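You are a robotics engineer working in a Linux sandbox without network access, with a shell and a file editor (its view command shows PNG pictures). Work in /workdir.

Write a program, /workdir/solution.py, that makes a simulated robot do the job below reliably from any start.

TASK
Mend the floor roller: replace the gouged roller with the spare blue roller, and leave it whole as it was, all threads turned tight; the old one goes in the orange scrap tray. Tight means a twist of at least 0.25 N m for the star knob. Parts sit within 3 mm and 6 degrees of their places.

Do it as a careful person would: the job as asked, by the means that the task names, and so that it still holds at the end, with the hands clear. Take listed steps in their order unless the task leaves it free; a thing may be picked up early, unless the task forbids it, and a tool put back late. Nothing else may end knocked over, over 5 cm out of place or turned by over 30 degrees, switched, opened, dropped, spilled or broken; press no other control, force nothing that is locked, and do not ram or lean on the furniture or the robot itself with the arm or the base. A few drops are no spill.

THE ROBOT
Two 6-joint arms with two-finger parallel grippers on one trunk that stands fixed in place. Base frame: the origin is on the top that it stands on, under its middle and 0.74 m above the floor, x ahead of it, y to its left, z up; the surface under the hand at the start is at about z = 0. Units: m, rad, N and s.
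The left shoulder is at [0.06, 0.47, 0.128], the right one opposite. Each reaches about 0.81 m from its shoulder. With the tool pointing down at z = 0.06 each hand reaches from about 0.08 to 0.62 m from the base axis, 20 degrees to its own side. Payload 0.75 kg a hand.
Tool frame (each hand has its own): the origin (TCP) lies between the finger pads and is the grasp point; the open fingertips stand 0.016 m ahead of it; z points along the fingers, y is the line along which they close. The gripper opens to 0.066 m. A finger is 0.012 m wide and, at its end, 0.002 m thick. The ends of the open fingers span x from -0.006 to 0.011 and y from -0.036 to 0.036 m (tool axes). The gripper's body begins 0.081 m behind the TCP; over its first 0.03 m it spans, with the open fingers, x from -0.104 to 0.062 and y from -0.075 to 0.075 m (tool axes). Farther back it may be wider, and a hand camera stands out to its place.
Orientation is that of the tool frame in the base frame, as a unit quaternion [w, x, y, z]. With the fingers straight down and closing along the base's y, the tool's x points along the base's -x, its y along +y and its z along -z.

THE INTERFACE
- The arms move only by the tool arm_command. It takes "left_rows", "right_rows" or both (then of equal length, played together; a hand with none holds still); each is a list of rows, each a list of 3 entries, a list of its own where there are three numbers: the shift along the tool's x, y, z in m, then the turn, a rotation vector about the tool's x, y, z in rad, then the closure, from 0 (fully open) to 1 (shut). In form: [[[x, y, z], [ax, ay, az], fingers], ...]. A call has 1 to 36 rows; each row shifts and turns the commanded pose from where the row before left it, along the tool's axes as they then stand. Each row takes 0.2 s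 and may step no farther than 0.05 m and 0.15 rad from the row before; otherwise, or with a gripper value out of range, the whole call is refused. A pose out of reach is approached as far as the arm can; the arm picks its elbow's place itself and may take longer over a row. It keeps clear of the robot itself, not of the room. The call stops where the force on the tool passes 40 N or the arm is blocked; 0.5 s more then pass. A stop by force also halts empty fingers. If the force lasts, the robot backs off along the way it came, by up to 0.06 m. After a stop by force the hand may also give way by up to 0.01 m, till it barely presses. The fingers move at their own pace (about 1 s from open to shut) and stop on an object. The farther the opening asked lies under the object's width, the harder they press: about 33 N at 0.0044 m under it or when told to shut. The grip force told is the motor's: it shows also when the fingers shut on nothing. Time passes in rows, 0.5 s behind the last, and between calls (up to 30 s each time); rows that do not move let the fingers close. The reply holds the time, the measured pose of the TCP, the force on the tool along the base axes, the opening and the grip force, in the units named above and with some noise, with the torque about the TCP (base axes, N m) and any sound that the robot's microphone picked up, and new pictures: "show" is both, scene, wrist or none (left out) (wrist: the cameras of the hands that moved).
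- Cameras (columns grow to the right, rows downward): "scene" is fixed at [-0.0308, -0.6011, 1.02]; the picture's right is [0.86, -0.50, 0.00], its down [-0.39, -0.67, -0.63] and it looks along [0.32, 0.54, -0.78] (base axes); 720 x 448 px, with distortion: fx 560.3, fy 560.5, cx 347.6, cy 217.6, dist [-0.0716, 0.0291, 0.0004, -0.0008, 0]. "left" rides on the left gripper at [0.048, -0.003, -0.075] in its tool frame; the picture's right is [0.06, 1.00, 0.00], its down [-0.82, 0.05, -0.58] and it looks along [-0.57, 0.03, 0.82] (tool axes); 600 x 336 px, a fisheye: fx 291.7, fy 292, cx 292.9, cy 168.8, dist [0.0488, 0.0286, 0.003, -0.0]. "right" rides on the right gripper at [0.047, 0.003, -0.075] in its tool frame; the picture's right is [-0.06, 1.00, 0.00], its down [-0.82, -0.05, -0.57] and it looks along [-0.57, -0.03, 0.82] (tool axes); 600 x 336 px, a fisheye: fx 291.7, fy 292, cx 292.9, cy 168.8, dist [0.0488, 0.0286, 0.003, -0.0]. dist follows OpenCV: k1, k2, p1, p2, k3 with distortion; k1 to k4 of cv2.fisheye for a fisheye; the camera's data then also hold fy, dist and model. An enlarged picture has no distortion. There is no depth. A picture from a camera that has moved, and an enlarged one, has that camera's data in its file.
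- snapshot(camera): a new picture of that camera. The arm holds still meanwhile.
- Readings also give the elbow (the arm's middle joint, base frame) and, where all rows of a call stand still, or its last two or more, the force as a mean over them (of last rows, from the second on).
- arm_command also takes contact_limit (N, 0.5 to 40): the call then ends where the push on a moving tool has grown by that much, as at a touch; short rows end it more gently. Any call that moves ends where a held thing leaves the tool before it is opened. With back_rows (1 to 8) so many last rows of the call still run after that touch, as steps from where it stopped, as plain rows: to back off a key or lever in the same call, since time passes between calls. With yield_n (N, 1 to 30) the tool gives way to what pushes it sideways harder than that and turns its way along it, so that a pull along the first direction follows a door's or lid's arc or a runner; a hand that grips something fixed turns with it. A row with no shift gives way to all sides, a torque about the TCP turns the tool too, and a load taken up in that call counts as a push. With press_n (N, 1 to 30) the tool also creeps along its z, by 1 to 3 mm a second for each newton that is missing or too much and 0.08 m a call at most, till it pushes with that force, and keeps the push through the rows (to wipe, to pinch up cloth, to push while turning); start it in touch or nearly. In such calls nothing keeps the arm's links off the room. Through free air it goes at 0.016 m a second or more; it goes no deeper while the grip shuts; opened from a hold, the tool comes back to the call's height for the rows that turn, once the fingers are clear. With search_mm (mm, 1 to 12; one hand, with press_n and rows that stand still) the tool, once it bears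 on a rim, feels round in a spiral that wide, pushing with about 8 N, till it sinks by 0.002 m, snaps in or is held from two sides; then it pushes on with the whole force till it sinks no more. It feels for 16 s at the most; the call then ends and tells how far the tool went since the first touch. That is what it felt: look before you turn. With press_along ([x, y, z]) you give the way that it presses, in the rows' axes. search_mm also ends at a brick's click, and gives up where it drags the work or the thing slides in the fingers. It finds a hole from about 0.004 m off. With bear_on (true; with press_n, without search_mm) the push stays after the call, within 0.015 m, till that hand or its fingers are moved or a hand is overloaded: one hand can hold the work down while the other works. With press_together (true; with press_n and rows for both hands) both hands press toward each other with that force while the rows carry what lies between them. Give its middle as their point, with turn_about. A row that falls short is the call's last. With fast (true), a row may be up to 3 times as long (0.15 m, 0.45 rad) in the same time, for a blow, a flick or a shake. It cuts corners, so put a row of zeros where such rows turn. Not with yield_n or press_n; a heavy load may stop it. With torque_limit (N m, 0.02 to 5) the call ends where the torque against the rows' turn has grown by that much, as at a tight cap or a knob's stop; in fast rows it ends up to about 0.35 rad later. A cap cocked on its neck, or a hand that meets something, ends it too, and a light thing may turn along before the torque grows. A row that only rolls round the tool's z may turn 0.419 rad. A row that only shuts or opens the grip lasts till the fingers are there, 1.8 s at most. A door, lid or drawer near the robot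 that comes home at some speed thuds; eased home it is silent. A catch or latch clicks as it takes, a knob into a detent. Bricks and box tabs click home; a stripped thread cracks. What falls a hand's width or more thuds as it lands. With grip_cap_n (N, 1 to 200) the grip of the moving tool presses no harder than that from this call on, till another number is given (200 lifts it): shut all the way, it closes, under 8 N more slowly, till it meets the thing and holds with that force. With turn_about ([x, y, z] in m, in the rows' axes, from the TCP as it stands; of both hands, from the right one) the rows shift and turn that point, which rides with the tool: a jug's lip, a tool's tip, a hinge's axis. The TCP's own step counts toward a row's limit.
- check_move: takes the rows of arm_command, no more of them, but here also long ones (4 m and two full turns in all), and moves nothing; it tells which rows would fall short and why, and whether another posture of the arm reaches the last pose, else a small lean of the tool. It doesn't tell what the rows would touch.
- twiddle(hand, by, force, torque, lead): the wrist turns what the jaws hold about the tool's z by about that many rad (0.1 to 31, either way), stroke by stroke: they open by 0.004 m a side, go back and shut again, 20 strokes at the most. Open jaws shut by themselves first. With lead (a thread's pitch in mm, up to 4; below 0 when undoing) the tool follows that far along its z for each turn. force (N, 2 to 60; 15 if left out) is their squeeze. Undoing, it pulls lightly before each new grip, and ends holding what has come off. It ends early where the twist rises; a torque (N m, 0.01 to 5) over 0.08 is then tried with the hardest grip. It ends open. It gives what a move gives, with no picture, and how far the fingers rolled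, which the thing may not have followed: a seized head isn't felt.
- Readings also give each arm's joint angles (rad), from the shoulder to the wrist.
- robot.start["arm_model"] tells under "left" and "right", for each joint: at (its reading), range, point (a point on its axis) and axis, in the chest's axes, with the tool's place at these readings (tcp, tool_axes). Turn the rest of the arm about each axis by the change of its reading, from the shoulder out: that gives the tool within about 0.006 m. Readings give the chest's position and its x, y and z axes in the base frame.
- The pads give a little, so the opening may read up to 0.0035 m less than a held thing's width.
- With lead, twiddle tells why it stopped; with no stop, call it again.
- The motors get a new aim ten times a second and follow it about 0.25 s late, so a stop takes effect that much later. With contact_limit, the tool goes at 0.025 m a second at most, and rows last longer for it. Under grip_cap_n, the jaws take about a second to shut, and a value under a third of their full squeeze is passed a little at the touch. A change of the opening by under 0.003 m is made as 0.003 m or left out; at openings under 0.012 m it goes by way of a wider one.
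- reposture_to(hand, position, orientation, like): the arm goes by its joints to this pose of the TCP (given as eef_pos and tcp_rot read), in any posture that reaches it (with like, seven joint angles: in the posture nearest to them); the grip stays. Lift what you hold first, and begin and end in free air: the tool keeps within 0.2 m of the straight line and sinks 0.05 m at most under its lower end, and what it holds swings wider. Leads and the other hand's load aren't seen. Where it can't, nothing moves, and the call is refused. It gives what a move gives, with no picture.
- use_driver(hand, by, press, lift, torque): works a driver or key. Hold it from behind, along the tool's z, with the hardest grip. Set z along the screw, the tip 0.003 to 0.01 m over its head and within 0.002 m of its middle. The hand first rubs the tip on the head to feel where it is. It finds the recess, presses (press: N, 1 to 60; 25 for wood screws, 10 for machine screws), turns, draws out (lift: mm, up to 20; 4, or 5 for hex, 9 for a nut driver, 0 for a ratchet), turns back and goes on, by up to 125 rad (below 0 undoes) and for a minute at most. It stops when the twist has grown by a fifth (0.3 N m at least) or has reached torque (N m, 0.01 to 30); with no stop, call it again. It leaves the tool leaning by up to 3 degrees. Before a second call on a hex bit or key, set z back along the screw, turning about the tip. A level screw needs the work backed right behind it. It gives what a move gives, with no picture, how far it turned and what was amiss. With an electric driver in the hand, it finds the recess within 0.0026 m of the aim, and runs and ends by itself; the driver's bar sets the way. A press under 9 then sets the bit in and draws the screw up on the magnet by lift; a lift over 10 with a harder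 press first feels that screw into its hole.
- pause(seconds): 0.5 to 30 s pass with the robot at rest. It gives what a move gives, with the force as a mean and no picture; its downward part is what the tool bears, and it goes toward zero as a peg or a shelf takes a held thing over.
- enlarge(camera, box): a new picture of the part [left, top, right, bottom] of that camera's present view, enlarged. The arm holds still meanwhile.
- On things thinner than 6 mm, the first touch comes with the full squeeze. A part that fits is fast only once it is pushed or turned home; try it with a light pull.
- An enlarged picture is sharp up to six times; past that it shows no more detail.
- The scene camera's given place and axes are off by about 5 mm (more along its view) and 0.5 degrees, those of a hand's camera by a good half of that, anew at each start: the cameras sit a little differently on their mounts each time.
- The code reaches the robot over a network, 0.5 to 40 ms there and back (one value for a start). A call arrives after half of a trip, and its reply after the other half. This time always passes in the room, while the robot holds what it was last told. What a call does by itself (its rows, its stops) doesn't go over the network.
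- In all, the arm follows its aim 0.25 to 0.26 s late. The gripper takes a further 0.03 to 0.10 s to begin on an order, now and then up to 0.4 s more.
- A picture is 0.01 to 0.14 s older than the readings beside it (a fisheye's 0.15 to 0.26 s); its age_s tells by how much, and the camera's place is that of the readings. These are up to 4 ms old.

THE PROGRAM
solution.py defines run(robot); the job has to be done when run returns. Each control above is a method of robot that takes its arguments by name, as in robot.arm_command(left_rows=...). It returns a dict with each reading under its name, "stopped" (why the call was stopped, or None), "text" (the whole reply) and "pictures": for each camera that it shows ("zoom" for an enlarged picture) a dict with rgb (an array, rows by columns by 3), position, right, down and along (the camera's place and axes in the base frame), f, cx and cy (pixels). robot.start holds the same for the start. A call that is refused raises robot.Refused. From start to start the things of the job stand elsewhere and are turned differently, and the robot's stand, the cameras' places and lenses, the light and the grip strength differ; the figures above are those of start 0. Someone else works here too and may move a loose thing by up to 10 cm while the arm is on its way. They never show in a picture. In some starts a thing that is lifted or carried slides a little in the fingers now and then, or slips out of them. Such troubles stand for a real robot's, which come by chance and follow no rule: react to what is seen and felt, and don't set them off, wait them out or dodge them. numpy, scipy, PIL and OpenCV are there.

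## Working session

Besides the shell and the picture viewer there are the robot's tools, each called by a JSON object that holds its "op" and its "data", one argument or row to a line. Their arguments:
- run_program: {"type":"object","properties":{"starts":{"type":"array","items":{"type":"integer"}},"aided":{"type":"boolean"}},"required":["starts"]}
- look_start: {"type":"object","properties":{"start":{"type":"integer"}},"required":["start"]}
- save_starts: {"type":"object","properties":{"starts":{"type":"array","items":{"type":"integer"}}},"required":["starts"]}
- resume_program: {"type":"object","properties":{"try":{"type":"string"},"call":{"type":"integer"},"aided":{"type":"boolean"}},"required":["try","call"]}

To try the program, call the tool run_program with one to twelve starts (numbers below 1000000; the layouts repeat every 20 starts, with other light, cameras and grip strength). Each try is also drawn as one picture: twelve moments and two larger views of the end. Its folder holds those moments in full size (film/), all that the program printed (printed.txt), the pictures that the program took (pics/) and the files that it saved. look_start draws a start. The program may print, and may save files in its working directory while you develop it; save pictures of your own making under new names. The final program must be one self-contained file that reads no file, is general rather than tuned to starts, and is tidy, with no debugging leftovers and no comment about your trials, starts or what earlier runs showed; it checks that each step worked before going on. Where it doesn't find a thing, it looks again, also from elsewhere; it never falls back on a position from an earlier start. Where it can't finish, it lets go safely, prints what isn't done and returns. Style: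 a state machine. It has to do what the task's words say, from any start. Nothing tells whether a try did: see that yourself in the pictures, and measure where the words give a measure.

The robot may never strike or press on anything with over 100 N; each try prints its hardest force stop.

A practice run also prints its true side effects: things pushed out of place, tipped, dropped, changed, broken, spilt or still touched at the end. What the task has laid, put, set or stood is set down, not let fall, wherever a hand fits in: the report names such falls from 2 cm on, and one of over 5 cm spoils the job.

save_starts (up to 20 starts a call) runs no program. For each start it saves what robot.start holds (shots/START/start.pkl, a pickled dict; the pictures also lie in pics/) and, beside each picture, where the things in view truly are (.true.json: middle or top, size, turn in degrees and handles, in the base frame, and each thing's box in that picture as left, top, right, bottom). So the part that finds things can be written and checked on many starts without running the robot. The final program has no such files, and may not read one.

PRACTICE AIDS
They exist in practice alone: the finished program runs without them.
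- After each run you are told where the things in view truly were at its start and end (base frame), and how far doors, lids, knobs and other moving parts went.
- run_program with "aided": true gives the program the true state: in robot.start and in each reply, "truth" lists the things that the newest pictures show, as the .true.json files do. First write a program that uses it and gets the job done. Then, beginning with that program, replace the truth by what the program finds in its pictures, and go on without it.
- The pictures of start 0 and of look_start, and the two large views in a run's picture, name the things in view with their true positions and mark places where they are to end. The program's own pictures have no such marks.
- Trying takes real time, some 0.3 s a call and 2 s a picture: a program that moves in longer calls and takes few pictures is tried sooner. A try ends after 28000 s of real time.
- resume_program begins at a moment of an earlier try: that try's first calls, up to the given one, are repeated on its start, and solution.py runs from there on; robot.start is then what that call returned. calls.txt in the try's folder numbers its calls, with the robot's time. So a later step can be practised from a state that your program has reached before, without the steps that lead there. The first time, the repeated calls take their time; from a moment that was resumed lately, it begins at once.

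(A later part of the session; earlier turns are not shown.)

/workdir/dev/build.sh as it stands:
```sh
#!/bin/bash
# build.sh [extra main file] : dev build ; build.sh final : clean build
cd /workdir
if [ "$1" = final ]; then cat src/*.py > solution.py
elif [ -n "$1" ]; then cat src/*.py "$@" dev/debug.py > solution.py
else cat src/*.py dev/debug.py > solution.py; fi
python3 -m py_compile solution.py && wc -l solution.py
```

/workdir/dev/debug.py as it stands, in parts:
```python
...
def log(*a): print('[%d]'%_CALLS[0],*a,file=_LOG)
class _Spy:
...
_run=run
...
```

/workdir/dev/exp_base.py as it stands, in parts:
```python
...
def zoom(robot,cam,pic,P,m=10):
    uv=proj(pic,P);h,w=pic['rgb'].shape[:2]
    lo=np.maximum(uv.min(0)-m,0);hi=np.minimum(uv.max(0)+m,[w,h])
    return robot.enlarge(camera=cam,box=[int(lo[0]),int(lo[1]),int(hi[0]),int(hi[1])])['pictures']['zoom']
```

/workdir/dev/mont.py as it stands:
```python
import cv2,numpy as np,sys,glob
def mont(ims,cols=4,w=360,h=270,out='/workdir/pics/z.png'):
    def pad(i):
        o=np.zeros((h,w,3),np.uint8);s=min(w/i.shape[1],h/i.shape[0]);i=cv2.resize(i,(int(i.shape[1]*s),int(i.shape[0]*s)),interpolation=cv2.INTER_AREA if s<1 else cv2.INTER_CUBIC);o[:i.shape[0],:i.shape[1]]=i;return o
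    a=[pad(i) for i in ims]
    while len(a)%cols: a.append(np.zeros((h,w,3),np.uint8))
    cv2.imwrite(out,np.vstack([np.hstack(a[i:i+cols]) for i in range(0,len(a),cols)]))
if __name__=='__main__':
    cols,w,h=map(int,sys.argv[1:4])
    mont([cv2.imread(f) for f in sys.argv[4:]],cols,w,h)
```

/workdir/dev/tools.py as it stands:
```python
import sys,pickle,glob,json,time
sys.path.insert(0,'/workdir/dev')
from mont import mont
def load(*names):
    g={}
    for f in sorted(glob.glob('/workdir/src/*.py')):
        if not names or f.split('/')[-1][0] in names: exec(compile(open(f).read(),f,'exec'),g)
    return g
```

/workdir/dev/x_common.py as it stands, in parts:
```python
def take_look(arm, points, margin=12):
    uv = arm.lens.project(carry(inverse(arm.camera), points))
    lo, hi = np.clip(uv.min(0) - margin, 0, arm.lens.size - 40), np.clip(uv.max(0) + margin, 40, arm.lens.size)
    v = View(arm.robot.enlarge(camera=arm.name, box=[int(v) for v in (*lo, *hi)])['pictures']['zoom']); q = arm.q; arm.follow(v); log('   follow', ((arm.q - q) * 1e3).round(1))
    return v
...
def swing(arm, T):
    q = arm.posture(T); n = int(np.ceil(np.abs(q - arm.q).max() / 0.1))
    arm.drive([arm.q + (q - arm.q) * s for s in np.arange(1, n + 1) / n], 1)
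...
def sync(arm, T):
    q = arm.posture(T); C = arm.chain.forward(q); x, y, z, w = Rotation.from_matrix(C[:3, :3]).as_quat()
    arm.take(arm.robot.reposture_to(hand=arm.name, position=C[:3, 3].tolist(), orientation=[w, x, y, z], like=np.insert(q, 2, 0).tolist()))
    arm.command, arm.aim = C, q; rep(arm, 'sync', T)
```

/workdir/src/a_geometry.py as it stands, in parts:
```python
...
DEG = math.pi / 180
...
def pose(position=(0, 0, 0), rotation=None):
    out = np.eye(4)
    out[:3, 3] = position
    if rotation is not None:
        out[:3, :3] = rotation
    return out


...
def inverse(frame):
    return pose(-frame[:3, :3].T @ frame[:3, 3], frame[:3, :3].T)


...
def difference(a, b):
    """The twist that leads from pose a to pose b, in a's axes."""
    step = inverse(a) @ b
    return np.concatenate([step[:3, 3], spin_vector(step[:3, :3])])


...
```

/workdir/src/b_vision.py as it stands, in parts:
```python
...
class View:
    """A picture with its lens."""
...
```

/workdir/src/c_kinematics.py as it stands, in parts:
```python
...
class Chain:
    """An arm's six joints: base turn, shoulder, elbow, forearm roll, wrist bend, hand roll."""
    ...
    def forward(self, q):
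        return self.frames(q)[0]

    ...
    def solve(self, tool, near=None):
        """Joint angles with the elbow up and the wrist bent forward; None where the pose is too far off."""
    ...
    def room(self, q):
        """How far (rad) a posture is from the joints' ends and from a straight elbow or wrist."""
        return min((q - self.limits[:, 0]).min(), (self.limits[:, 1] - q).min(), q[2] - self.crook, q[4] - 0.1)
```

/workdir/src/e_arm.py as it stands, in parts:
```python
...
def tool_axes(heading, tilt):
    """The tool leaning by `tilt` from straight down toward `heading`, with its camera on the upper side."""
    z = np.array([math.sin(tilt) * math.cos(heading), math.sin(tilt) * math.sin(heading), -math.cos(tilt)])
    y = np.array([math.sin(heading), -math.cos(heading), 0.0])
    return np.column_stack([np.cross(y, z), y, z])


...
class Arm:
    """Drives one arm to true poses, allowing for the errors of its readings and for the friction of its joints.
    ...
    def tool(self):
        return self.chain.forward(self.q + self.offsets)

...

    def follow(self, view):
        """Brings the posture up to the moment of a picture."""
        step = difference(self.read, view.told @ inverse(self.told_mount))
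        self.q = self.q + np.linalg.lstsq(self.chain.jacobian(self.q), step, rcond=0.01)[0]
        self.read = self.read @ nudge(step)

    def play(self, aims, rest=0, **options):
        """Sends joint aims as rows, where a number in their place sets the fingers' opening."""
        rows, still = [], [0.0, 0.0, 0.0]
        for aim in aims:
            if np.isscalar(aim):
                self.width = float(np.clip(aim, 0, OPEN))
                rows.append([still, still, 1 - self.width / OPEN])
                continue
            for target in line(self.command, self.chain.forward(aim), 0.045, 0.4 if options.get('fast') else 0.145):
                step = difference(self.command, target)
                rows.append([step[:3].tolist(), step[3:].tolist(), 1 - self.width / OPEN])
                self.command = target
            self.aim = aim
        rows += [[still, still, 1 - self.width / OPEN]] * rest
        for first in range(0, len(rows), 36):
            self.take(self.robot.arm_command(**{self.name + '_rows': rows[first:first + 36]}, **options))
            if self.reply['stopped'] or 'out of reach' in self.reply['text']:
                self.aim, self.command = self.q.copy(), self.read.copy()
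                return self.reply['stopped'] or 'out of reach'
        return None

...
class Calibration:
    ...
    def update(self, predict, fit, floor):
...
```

```bash
cd /workdir && cat runs/009_start1/pics/000_left.json; echo; ls runs/009_start1/pics | head -30; cat runs/009_start1/pics/003_zoom.json; python3 - <<'E'
import sys;sys.path.insert(0,'dev')
from tools import *
import numpy as np
np.set_printoptions(suppress=True,linewidth=220,precision=2)
g=load('a','b','c');globals().update(g)
st=pickle.load(open('shots/1/start.pkl','rb'));ch=Chain(st,'left')
D=[d for d in pickle.load(open('runs/007_start1/D.pkl','rb')) if d['fr'] is not None]
fs=sorted(glob.glob('runs/007_start1/pics/*zoom.json'))[-len(D):]
w,x,y,z=st['left_tcp_rot'];rd=pose(st['left_eef_pos'],Rotation.from_quat([x,y,z,w]).as_matrix())
m0=inverse(rd)@View(st['pictures']['left']).told
print(m0[:3,3]*1e3)
for d,f in zip(D,fs):
    j=json.load(open(f));T=pose(j['position'],np.column_stack([j[k] for k in('right','down','along')]))
    m=inverse(ch.forward(d['q']))@T
    print(m[:3,3]*1e3,difference(m0,m)*1e3)
E
```

```text
{"position": [0.2351, 0.2089, 0.4493], "right": [-0.0587, 0.9982, 0.0119], "down": [0.8205, 0.0414, 0.57], "along": [0.5686, 0.0433, -0.8215], "f": 291.7, "cx": 292.9, "cy": 168.8, "fy": 292.0, "dist": [0.0488, 0.0286, 0.003, -0.0], "model": "fisheye", "age_s": 0.176}
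000_left.json
000_left.png
000_right.json
000_right.png
000_scene.json
000_scene.png
002_zoom.json
002_zoom.png
003_zoom.json
003_zoom.png
006_zoom.json
006_zoom.png
008_zoom.json
008_zoom.png
009_zoom.json
009_zoom.png
017_zoom.json
017_zoom.png
027_zoom.json
027_zoom.png
037_zoom.json
037_zoom.png
047_zoom.json
047_zoom.png
057_zoom.json
057_zoom.png
067_zoom.json
067_zoom.png
{"position": [0.2019, 0.1327, 0.4119], "right": [-0.4522, -0.8916, 0.0248], "down": [-0.8907, 0.4498, -0.0663], "along": [0.0479, -0.0522, -0.9975], "f": 777.6, "cx": 359.6, "cy": 513.6, "age_s": 0.194}[ 48.1   -4.13 -76.36]
[ 48.17  -1.66 -75.97] [ 2.47 -0.16  0.38  2.61 -2.18 -0.41]
[ 48.4   -1.58 -75.66] [ 2.56 -0.52  0.49  1.62 -3.01 -3.28]
[ 48.43  -1.91 -75.86] [ 2.24 -0.45  0.31  3.13 -2.76 -1.61]
[ 48.03  -1.51 -76.12] [ 2.61  0.05  0.34  2.53 -1.96 -1.8 ]
[ 48.36  -1.8  -75.84] [ 2.34 -0.4   0.36  1.82 -2.5  -2.56]
[ 48.14  -1.62 -76.04] [ 2.51 -0.09  0.34  1.74 -2.1  -1.2 ]
[ 48.15  -1.57 -76.09] [ 2.56 -0.07  0.28  2.36 -2.31 -1.33]
[ 48.13  -1.49 -76.13] [ 2.64 -0.02  0.28  2.96 -1.9  -1.55]
[ 48.21  -1.62 -75.88] [ 2.51 -0.24  0.42  2.76 -2.48 -0.45]
[ 48.49  -1.51 -76.11] [ 2.64 -0.33  0.08  2.82 -1.9  -1.64]
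[ 48.22  -1.66 -76.07] [ 2.47 -0.14  0.26  2.78 -2.2  -1.04]
[ 48.43  -1.75 -76.04] [ 2.4  -0.33  0.16  2.73 -2.46 -1.11]
[ 48.18  -1.69 -76.38] [ 2.44  0.07  0.04  2.93 -2.94 -0.88]
```

```bash
cd /workdir
python3 - <<'E'
s=open('src/e_arm.py').read()
s=s.replace(s[s.index("    def follow(self"):s.index("    def play(self")],'')
open('src/e_arm.py','w').write(s)
s=open('dev/x_common.py').read()
s=s.replace("; q = arm.q; arm.follow(v); log('   follow', ((arm.q - q) * 1e3).round(1))","")
open('dev/x_common.py','w').write(s)
E
cat > dev/x5.py <<'E'
def run(robot):
    L, R = Arm(robot, 'left'), Arm(robot, 'right'); D = []
    def lookout(arm, b, r=.26, z=.40):
        a = -arm.chain.side * b * DEG
        return pose((.06 + r * math.cos(a), arm.chain.shoulder[1] + r * math.sin(a), z), tool_axes(a + math.pi, 12 * DEG))
    for arm in (L, R):
        if abs(arm.tool[1, 3]) < .4: sync(arm, lookout(arm, 10))
    for arm in (L, R):
        for b in (35, 70):
            sync(arm, lookout(arm, b)); arm.play([], 2)
            p = robot.snapshot(camera=arm.name)
            D.append(dict(arm=arm.name, q=arm.q, aim=arm.aim, pic=p['pictures'][arm.name], truth=p.get('truth'), keys=list(p)))
        sync(arm, lookout(arm, 10))
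    p = robot.snapshot(camera='scene'); D.append(dict(arm='scene', pic=p['pictures']['scene'], truth=p.get('truth')))
    _pickle.dump((robot.start, D), open('D.pkl', 'wb'))
E
dev/build.sh dev/x_common.py dev/x5.py
```

```text
831 solution.py
```

{"op": "run_program", "data": {
  "starts": [20,23,24,25,28,30,31,32,35,37],
  "aided": true
}}

```text
start 20: the program crashed; ended at 0 s after 1 calls; force stops 0; side effects: none; picture: runs/010_start20/film.png
truly, at the start (base frame, m): blue roller middle [0.3, 0.05, 0.049], turned -90.0 degrees; nylon spacer middle [0.3, 0.05, 0.082], turned -90.0 degrees; spare blue roller middle [0.198, -0.027, 0.029], turned 62.0 degrees; nylon spacer middle [0.3, 0.05, 0.148], turned -90.0 degrees; blue roller middle [0.3, 0.05, 0.181], turned -90.0 degrees; side plate bar middle [0.321, 0.05, 0.215], turned -90.0 degrees; star knob middle [0.3, 0.05, 0.233], turned -90.0 degrees; gouged roller middle [0.3, 0.05, 0.115], turned -90.0 degrees; scrap top [0.331, -0.153, 0.004], turned 88.0 degrees; roller leaflet middle [0.502, 0.407, 0.133], turned -74.0 degrees; orange scrap tray middle [0.331, -0.153, 0.015], turned 88.0 degrees
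truly, at the end (base frame, m): blue roller middle [0.3, 0.05, 0.049], turned -90.0 degrees; nylon spacer middle [0.3, 0.05, 0.082], turned -90.0 degrees; spare blue roller middle [0.198, -0.027, 0.029], turned 62.0 degrees; nylon spacer middle [0.3, 0.05, 0.148], turned -90.0 degrees; blue roller middle [0.3, 0.05, 0.181], turned -90.0 degrees; side plate bar middle [0.321, 0.05, 0.215], turned -90.0 degrees; star knob middle [0.3, 0.05, 0.233], turned -90.0 degrees; gouged roller middle [0.3, 0.05, 0.115], turned -90.0 degrees; scrap top [0.331, -0.153, 0.004], turned 88.0 degrees; roller leaflet middle [0.502, 0.407, 0.133], turned -74.0 degrees; orange scrap tray middle [0.331, -0.153, 0.015], turned 88.0 degrees
real 0 s, calls 1
Traceback (most recent call last):
  File "solution.py", line 830, in run
    try: _run(_Spy(robot))
         ~~~~^^^^^^^^^^^^^
  File "solution.py", line 781, in run
    sync(arm, lookout(arm, b)); arm.play([], 2)
    ~~~~^^^^^^^^^^^^^^^^^^^^^^
  File "solution.py", line 770, in sync
    arm.take(arm.robot.reposture_to(hand=arm.name, position=C[:3, 3].tolist(), orientation=[w, x, y, z], like=np.insert(q, 2, 0).tolist()))
             ~~~~~~~~~~~~~~~~~~~~~~^^^^^^^^^^^^^^^^^^^^^^^^^^^^^^^^^^^^^^^^^^^^^^^^^^^^^^^^^^^^^^^^^^^^^^^^^^^^^^^^^^^^^^^^^^^^^^^^^^^^^^^
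  File "solution.py", line 800, in g
    r=f(**kw)
Refused: it found no way there; nothing moved

start 23: the program crashed; ended at 0 s after 1 calls; force stops 0; side effects: none; picture: runs/010_start23/film.png
truly, at the start (base frame, m): blue roller middle [0.2, 0.0, 0.049], turned -90.0 degrees; spare blue roller middle [0.194, -0.098, 0.029], turned -94.0 degrees; blue roller middle [0.2, 0.0, 0.181], turned -90.0 degrees; side plate bar middle [0.221, 0.0, 0.215], turned -90.0 degrees; star knob middle [0.2, 0.0, 0.233], turned -90.0 degrees; gouged roller middle [0.2, 0.0, 0.115], turned -90.0 degrees; scrap top [0.3, -0.27, 0.004], turned -90.0 degrees; roller leaflet middle [0.421, 0.312, 0.133], turned -108.0 degrees; hand roller frame middle [0.35, 0.0, 0.121], turned -90.0 degrees; orange scrap tray middle [0.3, -0.27, 0.015], turned -90.0 degrees
truly, at the end (base frame, m): blue roller middle [0.2, 0.0, 0.049], turned -90.0 degrees; spare blue roller middle [0.194, -0.098, 0.029], turned -94.0 degrees; blue roller middle [0.2, 0.0, 0.181], turned -90.0 degrees; side plate bar middle [0.221, 0.0, 0.215], turned -90.0 degrees; star knob middle [0.2, 0.0, 0.233], turned -90.0 degrees; gouged roller middle [0.2, 0.0, 0.115], turned -90.0 degrees; scrap top [0.3, -0.27, 0.004], turned -90.0 degrees; roller leaflet middle [0.421, 0.312, 0.133], turned -108.0 degrees; hand roller frame middle [0.35, 0.0, 0.121], turned -90.0 degrees; orange scrap tray middle [0.3, -0.27, 0.015], turned -90.0 degrees
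real 0 s, calls 1
Traceback (most recent call last):
  File "solution.py", line 830, in run
    try: _run(_Spy(robot))
         ~~~~^^^^^^^^^^^^^
  File "solution.py", line 778, in run
    if abs(arm.tool[1, 3]) < .4: sync(arm, lookout(arm, 10))
                                 ~~~~^^^^^^^^^^^^^^^^^^^^^^^
  File "solution.py", line 770, in sync
    arm.take(arm.robot.reposture_to(hand=arm.name, position=C[:3, 3].tolist(), orientation=[w, x, y, z], like=np.insert(q, 2, 0).tolist()))
             ~~~~~~~~~~~~~~~~~~~~~~^^^^^^^^^^^^^^^^^^^^^^^^^^^^^^^^^^^^^^^^^^^^^^^^^^^^^^^^^^^^^^^^^^^^^^^^^^^^^^^^^^^^^^^^^^^^^^^^^^^^^^^
  File "solution.py", line 800, in g
    r=f(**kw)
Refused: it found no way there; nothing moved

start 24: the program crashed; ended at 0 s after 1 calls; force stops 0; side effects: none; picture: runs/010_start24/film.png
truly, at the start (base frame, m): blue roller middle [0.3, 0.0, 0.049], turned -90.0 degrees; nylon spacer middle [0.3, 0.0, 0.082], turned -90.0 degrees; spare blue roller middle [0.199, -0.067, 0.029], turned -21.0 degrees; nylon spacer middle [0.3, 0.0, 0.148], turned -90.0 degrees; blue roller middle [0.3, 0.0, 0.181], turned -90.0 degrees; side plate bar middle [0.321, 0.0, 0.215], turned -90.0 degrees; star knob middle [0.3, 0.0, 0.233], turned -90.0 degrees; gouged roller middle [0.3, 0.0, 0.115], turned -90.0 degrees; scrap top [0.253, -0.28, 0.004], turned 46.0 degrees; hand roller frame middle [0.45, 0.0, 0.121], turned -90.0 degrees; roller leaflet middle [0.528, 0.359, 0.133], turned -106.0 degrees; orange scrap tray middle [0.253, -0.28, 0.015], turned 46.0 degrees
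truly, at the end (base frame, m): blue roller middle [0.3, 0.0, 0.049], turned -90.0 degrees; nylon spacer middle [0.3, 0.0, 0.082], turned -90.0 degrees; spare blue roller middle [0.199, -0.067, 0.029], turned -21.0 degrees; nylon spacer middle [0.3, 0.0, 0.148], turned -90.0 degrees; blue roller middle [0.3, 0.0, 0.181], turned -90.0 degrees; side plate bar middle [0.321, 0.0, 0.215], turned -90.0 degrees; star knob middle [0.3, 0.0, 0.233], turned -90.0 degrees; gouged roller middle [0.3, 0.0, 0.115], turned -90.0 degrees; scrap top [0.253, -0.28, 0.004], turned 46.0 degrees; hand roller frame middle [0.45, 0.0, 0.121], turned -90.0 degrees; roller leaflet middle [0.528, 0.359, 0.133], turned -106.0 degrees; orange scrap tray middle [0.253, -0.28, 0.015], turned 46.0 degrees
real 0 s, calls 1
Traceback (most recent call last):
  File "solution.py", line 830, in run
    try: _run(_Spy(robot))
         ~~~~^^^^^^^^^^^^^
  File "solution.py", line 778, in run
    if abs(arm.tool[1, 3]) < .4: sync(arm, lookout(arm, 10))
                                 ~~~~^^^^^^^^^^^^^^^^^^^^^^^
  File "solution.py", line 770, in sync
    arm.take(arm.robot.reposture_to(hand=arm.name, position=C[:3, 3].tolist(), orientation=[w, x, y, z], like=np.insert(q, 2, 0).tolist()))
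             ~~~~~~~~~~~~~~~~~~~~~~^^^^^^^^^^^^^^^^^^^^^^^^^^^^^^^^^^^^^^^^^^^^^^^^^^^^^^^^^^^^^^^^^^^^^^^^^^^^^^^^^^^^^^^^^^^^^^^^^^^^^^^
  File "solution.py", line 800, in g
    r=f(**kw)
Refused: it found no way there; nothing moved

start 25: the program crashed; ended at 0 s after 1 calls; force stops 0; side effects: none; picture: runs/010_start25/film.png
truly, at the start (base frame, m): blue roller middle [0.3, 0.05, 0.049], turned -90.0 degrees; nylon spacer middle [0.3, 0.05, 0.082], turned -90.0 degrees; spare blue roller middle [0.114, -0.067, 0.029], turned -178.0 degrees; nylon spacer middle [0.3, 0.05, 0.148], turned -90.0 degrees; blue roller middle [0.3, 0.05, 0.181], turned -90.0 degrees; side plate bar middle [0.321, 0.05, 0.215], turned -90.0 degrees; star knob middle [0.3, 0.05, 0.233], turned -90.0 degrees; gouged roller middle [0.3, 0.05, 0.115], turned -90.0 degrees; scrap top [0.4, -0.22, 0.004], turned -90.0 degrees; roller leaflet middle [0.569, 0.4, 0.133], turned -78.0 degrees; orange scrap tray middle [0.4, -0.22, 0.015], turned -90.0 degrees
truly, at the end (base frame, m): blue roller middle [0.3, 0.05, 0.049], turned -90.0 degrees; nylon spacer middle [0.3, 0.05, 0.082], turned -90.0 degrees; spare blue roller middle [0.114, -0.067, 0.029], turned -178.0 degrees; nylon spacer middle [0.3, 0.05, 0.148], turned -90.0 degrees; blue roller middle [0.3, 0.05, 0.181], turned -90.0 degrees; side plate bar middle [0.321, 0.05, 0.215], turned -90.0 degrees; star knob middle [0.3, 0.05, 0.233], turned -90.0 degrees; gouged roller middle [0.3, 0.05, 0.115], turned -90.0 degrees; scrap top [0.4, -0.22, 0.004], turned -90.0 degrees; roller leaflet middle [0.569, 0.4, 0.133], turned -78.0 degrees; orange scrap tray middle [0.4, -0.22, 0.015], turned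 -90.0 degrees
real 0 s, calls 1
Traceback (most recent call last):
  File "solution.py", line 830, in run
    try: _run(_Spy(robot))
         ~~~~^^^^^^^^^^^^^
  File "solution.py", line 781, in run
    sync(arm, lookout(arm, b)); arm.play([], 2)
    ~~~~^^^^^^^^^^^^^^^^^^^^^^
  File "solution.py", line 770, in sync
    arm.take(arm.robot.reposture_to(hand=arm.name, position=C[:3, 3].tolist(), orientation=[w, x, y, z], like=np.insert(q, 2, 0).tolist()))
             ~~~~~~~~~~~~~~~~~~~~~~^^^^^^^^^^^^^^^^^^^^^^^^^^^^^^^^^^^^^^^^^^^^^^^^^^^^^^^^^^^^^^^^^^^^^^^^^^^^^^^^^^^^^^^^^^^^^^^^^^^^^^^
  File "solution.py", line 800, in g
    r=f(**kw)
Refused: it found no way there; nothing moved

start 28: the program crashed; ended at 0 s after 1 calls; force stops 0; side effects: none; picture: runs/010_start28/film.png
truly, at the start (base frame, m): blue roller middle [0.15, 0.0, 0.049], turned -90.0 degrees; nylon spacer middle [0.15, 0.0, 0.082], turned -90.0 degrees; spare blue roller middle [0.14, -0.09, 0.029], turned -157.0 degrees; nylon spacer middle [0.15, 0.0, 0.148], turned -90.0 degrees; blue roller middle [0.15, 0.0, 0.181], turned -90.0 degrees; side plate bar middle [0.171, 0.0, 0.215], turned -90.0 degrees; star knob middle [0.15, 0.0, 0.233], turned -90.0 degrees; gouged roller middle [0.15, 0.0, 0.115], turned -90.0 degrees; scrap top [0.25, -0.27, 0.004], turned -90.0 degrees; roller leaflet middle [0.454, 0.277, 0.133], turned -82.0 degrees; orange scrap tray middle [0.25, -0.27, 0.015], turned -90.0 degrees; hand roller frame middle [0.3, 0.0, 0.121], turned -90.0 degrees
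truly, at the end (base frame, m): blue roller middle [0.15, 0.0, 0.049], turned -90.0 degrees; nylon spacer middle [0.15, 0.0, 0.082], turned -90.0 degrees; spare blue roller middle [0.14, -0.09, 0.029], turned -157.0 degrees; nylon spacer middle [0.15, 0.0, 0.148], turned -90.0 degrees; blue roller middle [0.15, 0.0, 0.181], turned -90.0 degrees; side plate bar middle [0.171, 0.0, 0.215], turned -90.0 degrees; star knob middle [0.15, 0.0, 0.233], turned -90.0 degrees; gouged roller middle [0.15, 0.0, 0.115], turned -90.0 degrees; scrap top [0.25, -0.27, 0.004], turned -90.0 degrees; roller leaflet middle [0.454, 0.277, 0.133], turned -82.0 degrees; orange scrap tray middle [0.25, -0.27, 0.015], turned -90.0 degrees; hand roller frame middle [0.3, 0.0, 0.121], turned -90.0 degrees
real 0 s, calls 1
Traceback (most recent call last):
  File "solution.py", line 830, in run
    try: _run(_Spy(robot))
         ~~~~^^^^^^^^^^^^^
  File "solution.py", line 778, in run
    if abs(arm.tool[1, 3]) < .4: sync(arm, lookout(arm, 10))
                                 ~~~~^^^^^^^^^^^^^^^^^^^^^^^
  File "solution.py", line 770, in sync
    arm.take(arm.robot.reposture_to(hand=arm.name, position=C[:3, 3].tolist(), orientation=[w, x, y, z], like=np.insert(q, 2, 0).tolist()))
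             ~~~~~~~~~~~~~~~~~~~~~~^^^^^^^^^^^^^^^^^^^^^^^^^^^^^^^^^^^^^^^^^^^^^^^^^^^^^^^^^^^^^^^^^^^^^^^^^^^^^^^^^^^^^^^^^^^^^^^^^^^^^^^
  File "solution.py", line 800, in g
    r=f(**kw)
Refused: it found no way there; nothing moved

start 30: the program crashed; ended at 0 s after 1 calls; force stops 0; side effects: none; picture: runs/010_start30/film.png
truly, at the start (base frame, m): blue roller middle [0.2, 0.1, 0.049], turned -90.0 degrees; nylon spacer middle [0.2, 0.1, 0.082], turned -90.0 degrees; spare blue roller middle [0.205, -0.027, 0.029], turned -39.0 degrees; nylon spacer middle [0.2, 0.1, 0.148], turned -90.0 degrees; blue roller middle [0.2, 0.1, 0.181], turned -90.0 degrees; side plate bar middle [0.221, 0.1, 0.215], turned -90.0 degrees; star knob middle [0.2, 0.1, 0.233], turned -90.0 degrees; gouged roller middle [0.2, 0.1, 0.115], turned -90.0 degrees; scrap top [0.3, -0.17, 0.004], turned -90.0 degrees; hand roller frame middle [0.35, 0.1, 0.121], turned -90.0 degrees; roller leaflet middle [0.384, 0.392, 0.133], turned -107.0 degrees; orange scrap tray middle [0.3, -0.17, 0.015], turned -90.0 degrees
truly, at the end (base frame, m): blue roller middle [0.2, 0.1, 0.049], turned -90.0 degrees; nylon spacer middle [0.2, 0.1, 0.082], turned -90.0 degrees; spare blue roller middle [0.205, -0.027, 0.029], turned -39.0 degrees; nylon spacer middle [0.2, 0.1, 0.148], turned -90.0 degrees; blue roller middle [0.2, 0.1, 0.181], turned -90.0 degrees; side plate bar middle [0.221, 0.1, 0.215], turned -90.0 degrees; star knob middle [0.2, 0.1, 0.233], turned -90.0 degrees; gouged roller middle [0.2, 0.1, 0.115], turned -90.0 degrees; scrap top [0.3, -0.17, 0.004], turned -90.0 degrees; hand roller frame middle [0.35, 0.1, 0.121], turned -90.0 degrees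; roller leaflet middle [0.384, 0.392, 0.133], turned -107.0 degrees; orange scrap tray middle [0.3, -0.17, 0.015], turned -90.0 degrees
real 0 s, calls 1
Traceback (most recent call last):
  File "solution.py", line 830, in run
    try: _run(_Spy(robot))
         ~~~~^^^^^^^^^^^^^
  File "solution.py", line 778, in run
    if abs(arm.tool[1, 3]) < .4: sync(arm, lookout(arm, 10))
                                 ~~~~^^^^^^^^^^^^^^^^^^^^^^^
  File "solution.py", line 770, in sync
    arm.take(arm.robot.reposture_to(hand=arm.name, position=C[:3, 3].tolist(), orientation=[w, x, y, z], like=np.insert(q, 2, 0).tolist()))
             ~~~~~~~~~~~~~~~~~~~~~~^^^^^^^^^^^^^^^^^^^^^^^^^^^^^^^^^^^^^^^^^^^^^^^^^^^^^^^^^^^^^^^^^^^^^^^^^^^^^^^^^^^^^^^^^^^^^^^^^^^^^^^
  File "solution.py", line 800, in g
    r=f(**kw)
Refused: it found no way there; nothing moved

start 31: the program crashed; ended at 0 s after 1 calls; force stops 0; side effects: none; picture: runs/010_start31/film.png
truly, at the start (base frame, m): blue roller middle [0.25, 0.0, 0.049], turned -90.0 degrees; nylon spacer middle [0.25, 0.0, 0.082], turned -90.0 degrees; spare blue roller middle [0.329, 0.092, 0.029], turned 100.0 degrees; nylon spacer middle [0.25, 0.0, 0.148], turned -90.0 degrees; blue roller middle [0.25, 0.0, 0.181], turned -90.0 degrees; side plate bar middle [0.271, 0.0, 0.215], turned -90.0 degrees; star knob middle [0.25, 0.0, 0.233], turned -90.0 degrees; gouged roller middle [0.25, 0.0, 0.115], turned -90.0 degrees; scrap top [0.318, -0.135, 0.004], turned -88.0 degrees; roller leaflet middle [0.447, 0.366, 0.133], turned -72.0 degrees
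truly, at the end (base frame, m): blue roller middle [0.25, 0.0, 0.049], turned -90.0 degrees; nylon spacer middle [0.25, 0.0, 0.082], turned -90.0 degrees; spare blue roller middle [0.329, 0.092, 0.029], turned 100.0 degrees; nylon spacer middle [0.25, 0.0, 0.148], turned -90.0 degrees; blue roller middle [0.25, 0.0, 0.181], turned -90.0 degrees; side plate bar middle [0.271, 0.0, 0.215], turned -90.0 degrees; star knob middle [0.25, 0.0, 0.233], turned -90.0 degrees; gouged roller middle [0.25, 0.0, 0.115], turned -90.0 degrees; scrap top [0.318, -0.135, 0.004], turned -88.0 degrees; roller leaflet middle [0.447, 0.366, 0.133], turned -72.0 degrees
real 0 s, calls 1
Traceback (most recent call last):
  File "solution.py", line 830, in run
    try: _run(_Spy(robot))
         ~~~~^^^^^^^^^^^^^
  File "solution.py", line 781, in run
    sync(arm, lookout(arm, b)); arm.play([], 2)
    ~~~~^^^^^^^^^^^^^^^^^^^^^^
  File "solution.py", line 770, in sync
    arm.take(arm.robot.reposture_to(hand=arm.name, position=C[:3, 3].tolist(), orientation=[w, x, y, z], like=np.insert(q, 2, 0).tolist()))
             ~~~~~~~~~~~~~~~~~~~~~~^^^^^^^^^^^^^^^^^^^^^^^^^^^^^^^^^^^^^^^^^^^^^^^^^^^^^^^^^^^^^^^^^^^^^^^^^^^^^^^^^^^^^^^^^^^^^^^^^^^^^^^
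  File "solution.py", line 800, in g
    r=f(**kw)
Refused: it found no way there; nothing moved

start 32: the program crashed; ended at 0 s after 1 calls; force stops 0; side effects: none; picture: runs/010_start32/film.png
truly, at the start (base frame, m): blue roller middle [0.25, 0.1, 0.049], turned -90.0 degrees; nylon spacer middle [0.25, 0.1, 0.082], turned -90.0 degrees; spare blue roller middle [0.129, -0.132, 0.029], turned -153.0 degrees; nylon spacer middle [0.25, 0.1, 0.148], turned -90.0 degrees; blue roller middle [0.25, 0.1, 0.181], turned -90.0 degrees; side plate bar middle [0.271, 0.1, 0.215], turned -90.0 degrees; star knob middle [0.25, 0.1, 0.233], turned -90.0 degrees; gouged roller middle [0.25, 0.1, 0.115], turned -90.0 degrees; scrap top [0.323, -0.071, 0.004], turned 81.0 degrees; hand roller frame middle [0.4, 0.1, 0.121], turned -90.0 degrees; roller leaflet middle [0.439, 0.449, 0.133], turned -108.0 degrees
truly, at the end (base frame, m): blue roller middle [0.25, 0.1, 0.049], turned -90.0 degrees; nylon spacer middle [0.25, 0.1, 0.082], turned -90.0 degrees; spare blue roller middle [0.129, -0.132, 0.029], turned -153.0 degrees; nylon spacer middle [0.25, 0.1, 0.148], turned -90.0 degrees; blue roller middle [0.25, 0.1, 0.181], turned -90.0 degrees; side plate bar middle [0.271, 0.1, 0.215], turned -90.0 degrees; star knob middle [0.25, 0.1, 0.233], turned -90.0 degrees; gouged roller middle [0.25, 0.1, 0.115], turned -90.0 degrees; scrap top [0.323, -0.071, 0.004], turned 81.0 degrees; hand roller frame middle [0.4, 0.1, 0.121], turned -90.0 degrees; roller leaflet middle [0.439, 0.449, 0.133], turned -108.0 degrees
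real 0 s, calls 1
Traceback (most recent call last):
  File "solution.py", line 830, in run
    try: _run(_Spy(robot))
         ~~~~^^^^^^^^^^^^^
  File "solution.py", line 778, in run
    if abs(arm.tool[1, 3]) < .4: sync(arm, lookout(arm, 10))
                                 ~~~~^^^^^^^^^^^^^^^^^^^^^^^
  File "solution.py", line 770, in sync
    arm.take(arm.robot.reposture_to(hand=arm.name, position=C[:3, 3].tolist(), orientation=[w, x, y, z], like=np.insert(q, 2, 0).tolist()))
             ~~~~~~~~~~~~~~~~~~~~~~^^^^^^^^^^^^^^^^^^^^^^^^^^^^^^^^^^^^^^^^^^^^^^^^^^^^^^^^^^^^^^^^^^^^^^^^^^^^^^^^^^^^^^^^^^^^^^^^^^^^^^^
  File "solution.py", line 800, in g
    r=f(**kw)
Refused: it found no way there; nothing moved

start 35: the program crashed; ended at 0 s after 1 calls; force stops 0; side effects: none; picture: runs/010_start35/film.png
truly, at the start (base frame, m): blue roller middle [0.3, 0.05, 0.049], turned -90.0 degrees; nylon spacer middle [0.3, 0.05, 0.082], turned -90.0 degrees; spare blue roller middle [0.336, 0.148, 0.029], turned -44.0 degrees; nylon spacer middle [0.3, 0.05, 0.148], turned -90.0 degrees; blue roller middle [0.3, 0.05, 0.181], turned -90.0 degrees; side plate bar middle [0.321, 0.05, 0.215], turned -90.0 degrees; star knob middle [0.3, 0.05, 0.233], turned -90.0 degrees; gouged roller middle [0.3, 0.05, 0.115], turned -90.0 degrees; scrap top [0.217, -0.165, 0.004], turned 165.0 degrees; hand roller frame middle [0.45, 0.05, 0.121], turned -90.0 degrees; roller leaflet middle [0.544, 0.405, 0.133], turned -104.0 degrees; orange scrap tray middle [0.217, -0.165, 0.015], turned 165.0 degrees
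truly, at the end (base frame, m): blue roller middle [0.3, 0.05, 0.049], turned -90.0 degrees; nylon spacer middle [0.3, 0.05, 0.082], turned -90.0 degrees; spare blue roller middle [0.336, 0.148, 0.029], turned -44.0 degrees; nylon spacer middle [0.3, 0.05, 0.148], turned -90.0 degrees; blue roller middle [0.3, 0.05, 0.181], turned -90.0 degrees; side plate bar middle [0.321, 0.05, 0.215], turned -90.0 degrees; star knob middle [0.3, 0.05, 0.233], turned -90.0 degrees; gouged roller middle [0.3, 0.05, 0.115], turned -90.0 degrees; scrap top [0.217, -0.165, 0.004], turned 165.0 degrees; hand roller frame middle [0.45, 0.05, 0.121], turned -90.0 degrees; roller leaflet middle [0.544, 0.405, 0.133], turned -104.0 degrees; orange scrap tray middle [0.217, -0.165, 0.015], turned 165.0 degrees
real 0 s, calls 1
Traceback (most recent call last):
  File "solution.py", line 830, in run
    try: _run(_Spy(robot))
         ~~~~^^^^^^^^^^^^^
  File "solution.py", line 778, in run
    if abs(arm.tool[1, 3]) < .4: sync(arm, lookout(arm, 10))
                                 ~~~~^^^^^^^^^^^^^^^^^^^^^^^
  File "solution.py", line 770, in sync
    arm.take(arm.robot.reposture_to(hand=arm.name, position=C[:3, 3].tolist(), orientation=[w, x, y, z], like=np.insert(q, 2, 0).tolist()))
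             ~~~~~~~~~~~~~~~~~~~~~~^^^^^^^^^^^^^^^^^^^^^^^^^^^^^^^^^^^^^^^^^^^^^^^^^^^^^^^^^^^^^^^^^^^^^^^^^^^^^^^^^^^^^^^^^^^^^^^^^^^^^^^
  File "solution.py", line 800, in g
    r=f(**kw)
Refused: it found no way there; nothing moved

start 37: the program crashed; ended at 0 s after 1 calls; force stops 0; side effects: none; picture: runs/010_start37/film.png
truly, at the start (base frame, m): blue roller middle [0.25, 0.1, 0.049], turned -90.0 degrees; nylon spacer middle [0.25, 0.1, 0.082], turned -90.0 degrees; spare blue roller middle [0.17, -0.171, 0.029], turned 118.0 degrees; nylon spacer middle [0.25, 0.1, 0.148], turned -90.0 degrees; blue roller middle [0.25, 0.1, 0.181], turned -90.0 degrees; side plate bar middle [0.271, 0.1, 0.215], turned -90.0 degrees; star knob middle [0.25, 0.1, 0.233], turned -90.0 degrees; gouged roller middle [0.25, 0.1, 0.115], turned -90.0 degrees; scrap top [0.297, -0.09, 0.004], turned 81.0 degrees; hand roller frame middle [0.4, 0.1, 0.121], turned -90.0 degrees; roller leaflet middle [0.453, 0.438, 0.133], turned -75.0 degrees
truly, at the end (base frame, m): blue roller middle [0.25, 0.1, 0.049], turned -90.0 degrees; nylon spacer middle [0.25, 0.1, 0.082], turned -90.0 degrees; spare blue roller middle [0.17, -0.171, 0.029], turned 118.0 degrees; nylon spacer middle [0.25, 0.1, 0.148], turned -90.0 degrees; blue roller middle [0.25, 0.1, 0.181], turned -90.0 degrees; side plate bar middle [0.271, 0.1, 0.215], turned -90.0 degrees; star knob middle [0.25, 0.1, 0.233], turned -90.0 degrees; gouged roller middle [0.25, 0.1, 0.115], turned -90.0 degrees; scrap top [0.297, -0.09, 0.004], turned 81.0 degrees; hand roller frame middle [0.4, 0.1, 0.121], turned -90.0 degrees; roller leaflet middle [0.453, 0.438, 0.133], turned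 -75.0 degrees
real 0 s, calls 1
Traceback (most recent call last):
  File "solution.py", line 830, in run
    try: _run(_Spy(robot))
         ~~~~^^^^^^^^^^^^^
  File "solution.py", line 778, in run
    if abs(arm.tool[1, 3]) < .4: sync(arm, lookout(arm, 10))
                                 ~~~~^^^^^^^^^^^^^^^^^^^^^^^
  File "solution.py", line 770, in sync
    arm.take(arm.robot.reposture_to(hand=arm.name, position=C[:3, 3].tolist(), orientation=[w, x, y, z], like=np.insert(q, 2, 0).tolist()))
             ~~~~~~~~~~~~~~~~~~~~~~^^^^^^^^^^^^^^^^^^^^^^^^^^^^^^^^^^^^^^^^^^^^^^^^^^^^^^^^^^^^^^^^^^^^^^^^^^^^^^^^^^^^^^^^^^^^^^^^^^^^^^^
  File "solution.py", line 800, in g
    r=f(**kw)
Refused: it found no way there; nothing moved
```

```bash
cd /workdir && python3 - <<'E'
s=open('dev/debug.py').read()
s=s.replace("""    try: _run(_Spy(robot))
""","""    try: _run(_Spy(robot))
    except Exception as e:
        import traceback; log(traceback.format_exc()); print('CRASH',repr(e)[:200],[(f.name,f.lineno) for f in traceback.extract_tb(e.__traceback__)][-3:])
""")
open('dev/debug.py','w').write(s)
s=open('dev/x5.py').read()
s=s.replace("""r=.26, z=.40):""","""r=.33, z=.37):""").replace("tool_axes(a + math.pi, 12 * DEG)","tool_axes(a + arm.chain.side * 70 * DEG, 35 * DEG)")
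s=s.replace("if abs(arm.tool[1, 3]) < .4: sync(arm, lookout(arm, 10))","if abs(arm.tool[1, 3]) < .4: swing(arm, lookout(arm, 10))")
s=s.replace("for b in (35, 70):","for b in (70, 40):").replace("sync(arm, lookout(arm, b))","swing(arm, lookout(arm, b))").replace("        sync(arm, lookout(arm, 10))","        swing(arm, lookout(arm, 10))")
open('dev/x5.py','w').write(s)
import sys;sys.path.insert(0,'dev')
from tools import *
import numpy as np
np.set_printoptions(suppress=True,linewidth=220,precision=2)
g=load();globals().update(g)
st=pickle.load(open('shots/1/start.pkl','rb'))
for n in('left','right'):
  ch=Chain(st,n)
  for b in(10,40,70):
    a=-ch.side*b*DEG;r=.33
    T=pose((.06+r*math.cos(a),ch.shoulder[1]+r*math.sin(a),.37),tool_axes(a+ch.side*70*DEG,35*DEG));q=ch.solve(T);print(n,b,T[:3,3],q,ch.room(q))
E
dev/build.sh dev/x_common.py dev/x5.py
```

```text
left 10 [0.38 0.41 0.37] [ 0.53 -0.11  1.33 -0.64  1.85 -1.77] 0.3462725568232168
left 40 [0.31 0.26 0.37] [ 1.05 -0.11  1.33 -0.64  1.85 -1.77] 0.34619679007385695
left 70 [0.17 0.16 0.37] [ 1.58 -0.11  1.33 -0.64  1.85 -1.77] 0.3461597327138539
right 10 [ 0.38 -0.41  0.37] [ 0.53 -0.11  1.33 -0.64  1.85 -1.77] 0.34616258274355216
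right 40 [ 0.31 -0.26  0.37] [ 1.05 -0.11  1.33 -0.64  1.85 -1.77] 0.346086804590813
right 70 [ 0.17 -0.16  0.37] [ 1.58 -0.11  1.33 -0.64  1.85 -1.77] 0.34604973040823084
833 solution.py
```

{"op": "run_program", "data": {
  "starts": [24,28,30,31,32,35]
}}

```text
start 24: the program ran to its end; ended at 29 s after 17 calls; force stops 0; side effects: none; picture: runs/011_start24/film.png
truly, at the start (base frame, m): blue roller middle [0.3, 0.0, 0.049], turned -90.0 degrees; nylon spacer middle [0.3, 0.0, 0.082], turned -90.0 degrees; spare blue roller middle [0.199, -0.067, 0.029], turned -21.0 degrees; nylon spacer middle [0.3, 0.0, 0.148], turned -90.0 degrees; blue roller middle [0.3, 0.0, 0.181], turned -90.0 degrees; side plate bar middle [0.321, 0.0, 0.215], turned -90.0 degrees; star knob middle [0.3, 0.0, 0.233], turned -90.0 degrees; gouged roller middle [0.3, 0.0, 0.115], turned -90.0 degrees; scrap top [0.253, -0.28, 0.004], turned 46.0 degrees; hand roller frame middle [0.45, 0.0, 0.121], turned -90.0 degrees; roller leaflet middle [0.528, 0.359, 0.133], turned -106.0 degrees; orange scrap tray middle [0.253, -0.28, 0.015], turned 46.0 degrees
truly, at the end (base frame, m): blue roller middle [0.3, 0.0, 0.049], turned -90.0 degrees; nylon spacer middle [0.3, 0.0, 0.082], turned -90.0 degrees; spare blue roller middle [0.199, -0.067, 0.029], turned -21.0 degrees; nylon spacer middle [0.3, 0.0, 0.148], turned -90.0 degrees; blue roller middle [0.3, 0.0, 0.181], turned -90.0 degrees; side plate bar middle [0.321, 0.0, 0.215], turned -90.0 degrees; star knob middle [0.3, 0.0, 0.233], turned -90.0 degrees; gouged roller middle [0.3, 0.0, 0.115], turned -90.0 degrees; scrap top [0.253, -0.28, 0.004], turned 46.0 degrees; roller leaflet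 middle [0.528, 0.359, 0.133], turned -106.0 degrees; orange scrap tray middle [0.253, -0.28, 0.015], turned 46.0 degrees
real 22 s, calls 17

start 28: the program ran to its end; ended at 29 s after 17 calls; force stops 0; side effects: none; picture: runs/011_start28/film.png
truly, at the start (base frame, m): blue roller middle [0.15, 0.0, 0.049], turned -90.0 degrees; nylon spacer middle [0.15, 0.0, 0.082], turned -90.0 degrees; spare blue roller middle [0.14, -0.09, 0.029], turned -157.0 degrees; nylon spacer middle [0.15, 0.0, 0.148], turned -90.0 degrees; blue roller middle [0.15, 0.0, 0.181], turned -90.0 degrees; side plate bar middle [0.171, 0.0, 0.215], turned -90.0 degrees; star knob middle [0.15, 0.0, 0.233], turned -90.0 degrees; gouged roller middle [0.15, 0.0, 0.115], turned -90.0 degrees; scrap top [0.25, -0.27, 0.004], turned -90.0 degrees; roller leaflet middle [0.454, 0.277, 0.133], turned -82.0 degrees; orange scrap tray middle [0.25, -0.27, 0.015], turned -90.0 degrees; hand roller frame middle [0.3, 0.0, 0.121], turned -90.0 degrees
truly, at the end (base frame, m): blue roller middle [0.15, 0.0, 0.049], turned -90.0 degrees; nylon spacer middle [0.15, 0.0, 0.082], turned -90.0 degrees; spare blue roller middle [0.14, -0.09, 0.029], turned -157.0 degrees; blue roller middle [0.15, 0.0, 0.181], turned -90.0 degrees; side plate bar middle [0.171, 0.0, 0.215], turned -90.0 degrees; star knob middle [0.15, 0.0, 0.233], turned -90.0 degrees; gouged roller middle [0.15, 0.0, 0.115], turned -90.0 degrees; scrap top [0.25, -0.27, 0.004], turned -90.0 degrees; roller leaflet middle [0.454, 0.277, 0.133], turned -82.0 degrees; orange scrap tray middle [0.25, -0.27, 0.015], turned -90.0 degrees
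real 24 s, calls 17

start 30: the program ran to its end; ended at 29 s after 17 calls; force stops 0; side effects: none; picture: runs/011_start30/film.png
truly, at the start (base frame, m): blue roller middle [0.2, 0.1, 0.049], turned -90.0 degrees; nylon spacer middle [0.2, 0.1, 0.082], turned -90.0 degrees; spare blue roller middle [0.205, -0.027, 0.029], turned -39.0 degrees; nylon spacer middle [0.2, 0.1, 0.148], turned -90.0 degrees; blue roller middle [0.2, 0.1, 0.181], turned -90.0 degrees; side plate bar middle [0.221, 0.1, 0.215], turned -90.0 degrees; star knob middle [0.2, 0.1, 0.233], turned -90.0 degrees; gouged roller middle [0.2, 0.1, 0.115], turned -90.0 degrees; scrap top [0.3, -0.17, 0.004], turned -90.0 degrees; hand roller frame middle [0.35, 0.1, 0.121], turned -90.0 degrees; roller leaflet middle [0.384, 0.392, 0.133], turned -107.0 degrees; orange scrap tray middle [0.3, -0.17, 0.015], turned -90.0 degrees
truly, at the end (base frame, m): blue roller middle [0.2, 0.1, 0.049], turned -90.0 degrees; nylon spacer middle [0.2, 0.1, 0.082], turned -90.0 degrees; spare blue roller middle [0.205, -0.027, 0.029], turned -39.0 degrees; nylon spacer middle [0.2, 0.1, 0.148], turned -90.0 degrees; blue roller middle [0.2, 0.1, 0.181], turned -90.0 degrees; side plate bar middle [0.221, 0.1, 0.215], turned -90.0 degrees; star knob middle [0.2, 0.1, 0.233], turned -90.0 degrees; gouged roller middle [0.2, 0.1, 0.115], turned -90.0 degrees; scrap top [0.3, -0.17, 0.004], turned -90.0 degrees; roller leaflet middle [0.384, 0.392, 0.133], turned -107.0 degrees; hand roller frame middle [0.35, 0.1, 0.121], turned -90.0 degrees; orange scrap tray middle [0.3, -0.17, 0.015], turned -90.0 degrees
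real 21 s, calls 17

start 31: the program ran to its end; ended at 29 s after 17 calls; force stops 0; side effects: none; picture: runs/011_start31/film.png
truly, at the start (base frame, m): blue roller middle [0.25, 0.0, 0.049], turned -90.0 degrees; nylon spacer middle [0.25, 0.0, 0.082], turned -90.0 degrees; spare blue roller middle [0.329, 0.092, 0.029], turned 100.0 degrees; nylon spacer middle [0.25, 0.0, 0.148], turned -90.0 degrees; blue roller middle [0.25, 0.0, 0.181], turned -90.0 degrees; side plate bar middle [0.271, 0.0, 0.215], turned -90.0 degrees; star knob middle [0.25, 0.0, 0.233], turned -90.0 degrees; gouged roller middle [0.25, 0.0, 0.115], turned -90.0 degrees; scrap top [0.318, -0.135, 0.004], turned -88.0 degrees; roller leaflet middle [0.447, 0.366, 0.133], turned -72.0 degrees
truly, at the end (base frame, m): blue roller middle [0.25, 0.0, 0.049], turned -90.0 degrees; nylon spacer middle [0.25, 0.0, 0.082], turned -90.0 degrees; spare blue roller middle [0.329, 0.092, 0.029], turned 100.0 degrees; nylon spacer middle [0.25, 0.0, 0.148], turned -90.0 degrees; blue roller middle [0.25, 0.0, 0.181], turned -90.0 degrees; side plate bar middle [0.271, 0.0, 0.215], turned -90.0 degrees; star knob middle [0.25, 0.0, 0.233], turned -90.0 degrees; gouged roller middle [0.25, 0.0, 0.115], turned -90.0 degrees; scrap top [0.318, -0.135, 0.004], turned -88.0 degrees; roller leaflet middle [0.447, 0.366, 0.133], turned -72.0 degrees
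real 21 s, calls 17

start 32: the program ran to its end; ended at 29 s after 17 calls; force stops 0; side effects: none; picture: runs/011_start32/film.png
truly, at the start (base frame, m): blue roller middle [0.25, 0.1, 0.049], turned -90.0 degrees; nylon spacer middle [0.25, 0.1, 0.082], turned -90.0 degrees; spare blue roller middle [0.129, -0.132, 0.029], turned -153.0 degrees; nylon spacer middle [0.25, 0.1, 0.148], turned -90.0 degrees; blue roller middle [0.25, 0.1, 0.181], turned -90.0 degrees; side plate bar middle [0.271, 0.1, 0.215], turned -90.0 degrees; star knob middle [0.25, 0.1, 0.233], turned -90.0 degrees; gouged roller middle [0.25, 0.1, 0.115], turned -90.0 degrees; scrap top [0.323, -0.071, 0.004], turned 81.0 degrees; hand roller frame middle [0.4, 0.1, 0.121], turned -90.0 degrees; roller leaflet middle [0.439, 0.449, 0.133], turned -108.0 degrees
truly, at the end (base frame, m): blue roller middle [0.25, 0.1, 0.049], turned -90.0 degrees; nylon spacer middle [0.25, 0.1, 0.082], turned -90.0 degrees; spare blue roller middle [0.129, -0.132, 0.029], turned -153.0 degrees; nylon spacer middle [0.25, 0.1, 0.148], turned -90.0 degrees; blue roller middle [0.25, 0.1, 0.181], turned -90.0 degrees; side plate bar middle [0.271, 0.1, 0.215], turned -90.0 degrees; star knob middle [0.25, 0.1, 0.233], turned -90.0 degrees; gouged roller middle [0.25, 0.1, 0.115], turned -90.0 degrees; scrap top [0.323, -0.071, 0.004], turned 81.0 degrees; roller leaflet middle [0.439, 0.449, 0.133], turned -108.0 degrees; hand roller frame middle [0.4, 0.1, 0.121], turned -90.0 degrees
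real 21 s, calls 17

start 35: the program ran to its end; ended at 29 s after 17 calls; force stops 0; side effects: none; picture: runs/011_start35/film.png
truly, at the start (base frame, m): blue roller middle [0.3, 0.05, 0.049], turned -90.0 degrees; nylon spacer middle [0.3, 0.05, 0.082], turned -90.0 degrees; spare blue roller middle [0.336, 0.148, 0.029], turned -44.0 degrees; nylon spacer middle [0.3, 0.05, 0.148], turned -90.0 degrees; blue roller middle [0.3, 0.05, 0.181], turned -90.0 degrees; side plate bar middle [0.321, 0.05, 0.215], turned -90.0 degrees; star knob middle [0.3, 0.05, 0.233], turned -90.0 degrees; gouged roller middle [0.3, 0.05, 0.115], turned -90.0 degrees; scrap top [0.217, -0.165, 0.004], turned 165.0 degrees; hand roller frame middle [0.45, 0.05, 0.121], turned -90.0 degrees; roller leaflet middle [0.544, 0.405, 0.133], turned -104.0 degrees; orange scrap tray middle [0.217, -0.165, 0.015], turned 165.0 degrees
truly, at the end (base frame, m): blue roller middle [0.3, 0.05, 0.049], turned -90.0 degrees; nylon spacer middle [0.3, 0.05, 0.082], turned -90.0 degrees; spare blue roller middle [0.336, 0.148, 0.029], turned -44.0 degrees; nylon spacer middle [0.3, 0.05, 0.148], turned -90.0 degrees; blue roller middle [0.3, 0.05, 0.181], turned -90.0 degrees; side plate bar middle [0.321, 0.05, 0.215], turned -90.0 degrees; star knob middle [0.3, 0.05, 0.233], turned -90.0 degrees; gouged roller middle [0.3, 0.05, 0.115], turned -90.0 degrees; scrap top [0.217, -0.165, 0.004], turned 165.0 degrees; roller leaflet middle [0.544, 0.405, 0.133], turned -104.0 degrees; hand roller frame middle [0.45, 0.05, 0.121], turned -90.0 degrees
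real 23 s, calls 17
```

```bash
cd /workdir && python3 - <<'E'
import sys;sys.path.insert(0,'dev')
from tools import *
ims=[]
for s in (24,28,30,31,32,35):
    st,D=pickle.load(open('runs/011_start%d/D.pkl'%s,'rb'))
    ims+=[d['pic']['rgb'][:,:,::-1] for d in D]
print(D[0]['keys'])
mont(ims,5,400,230)
E
```

```text
['stopped', 'text', 'taken', 'pictures']
```

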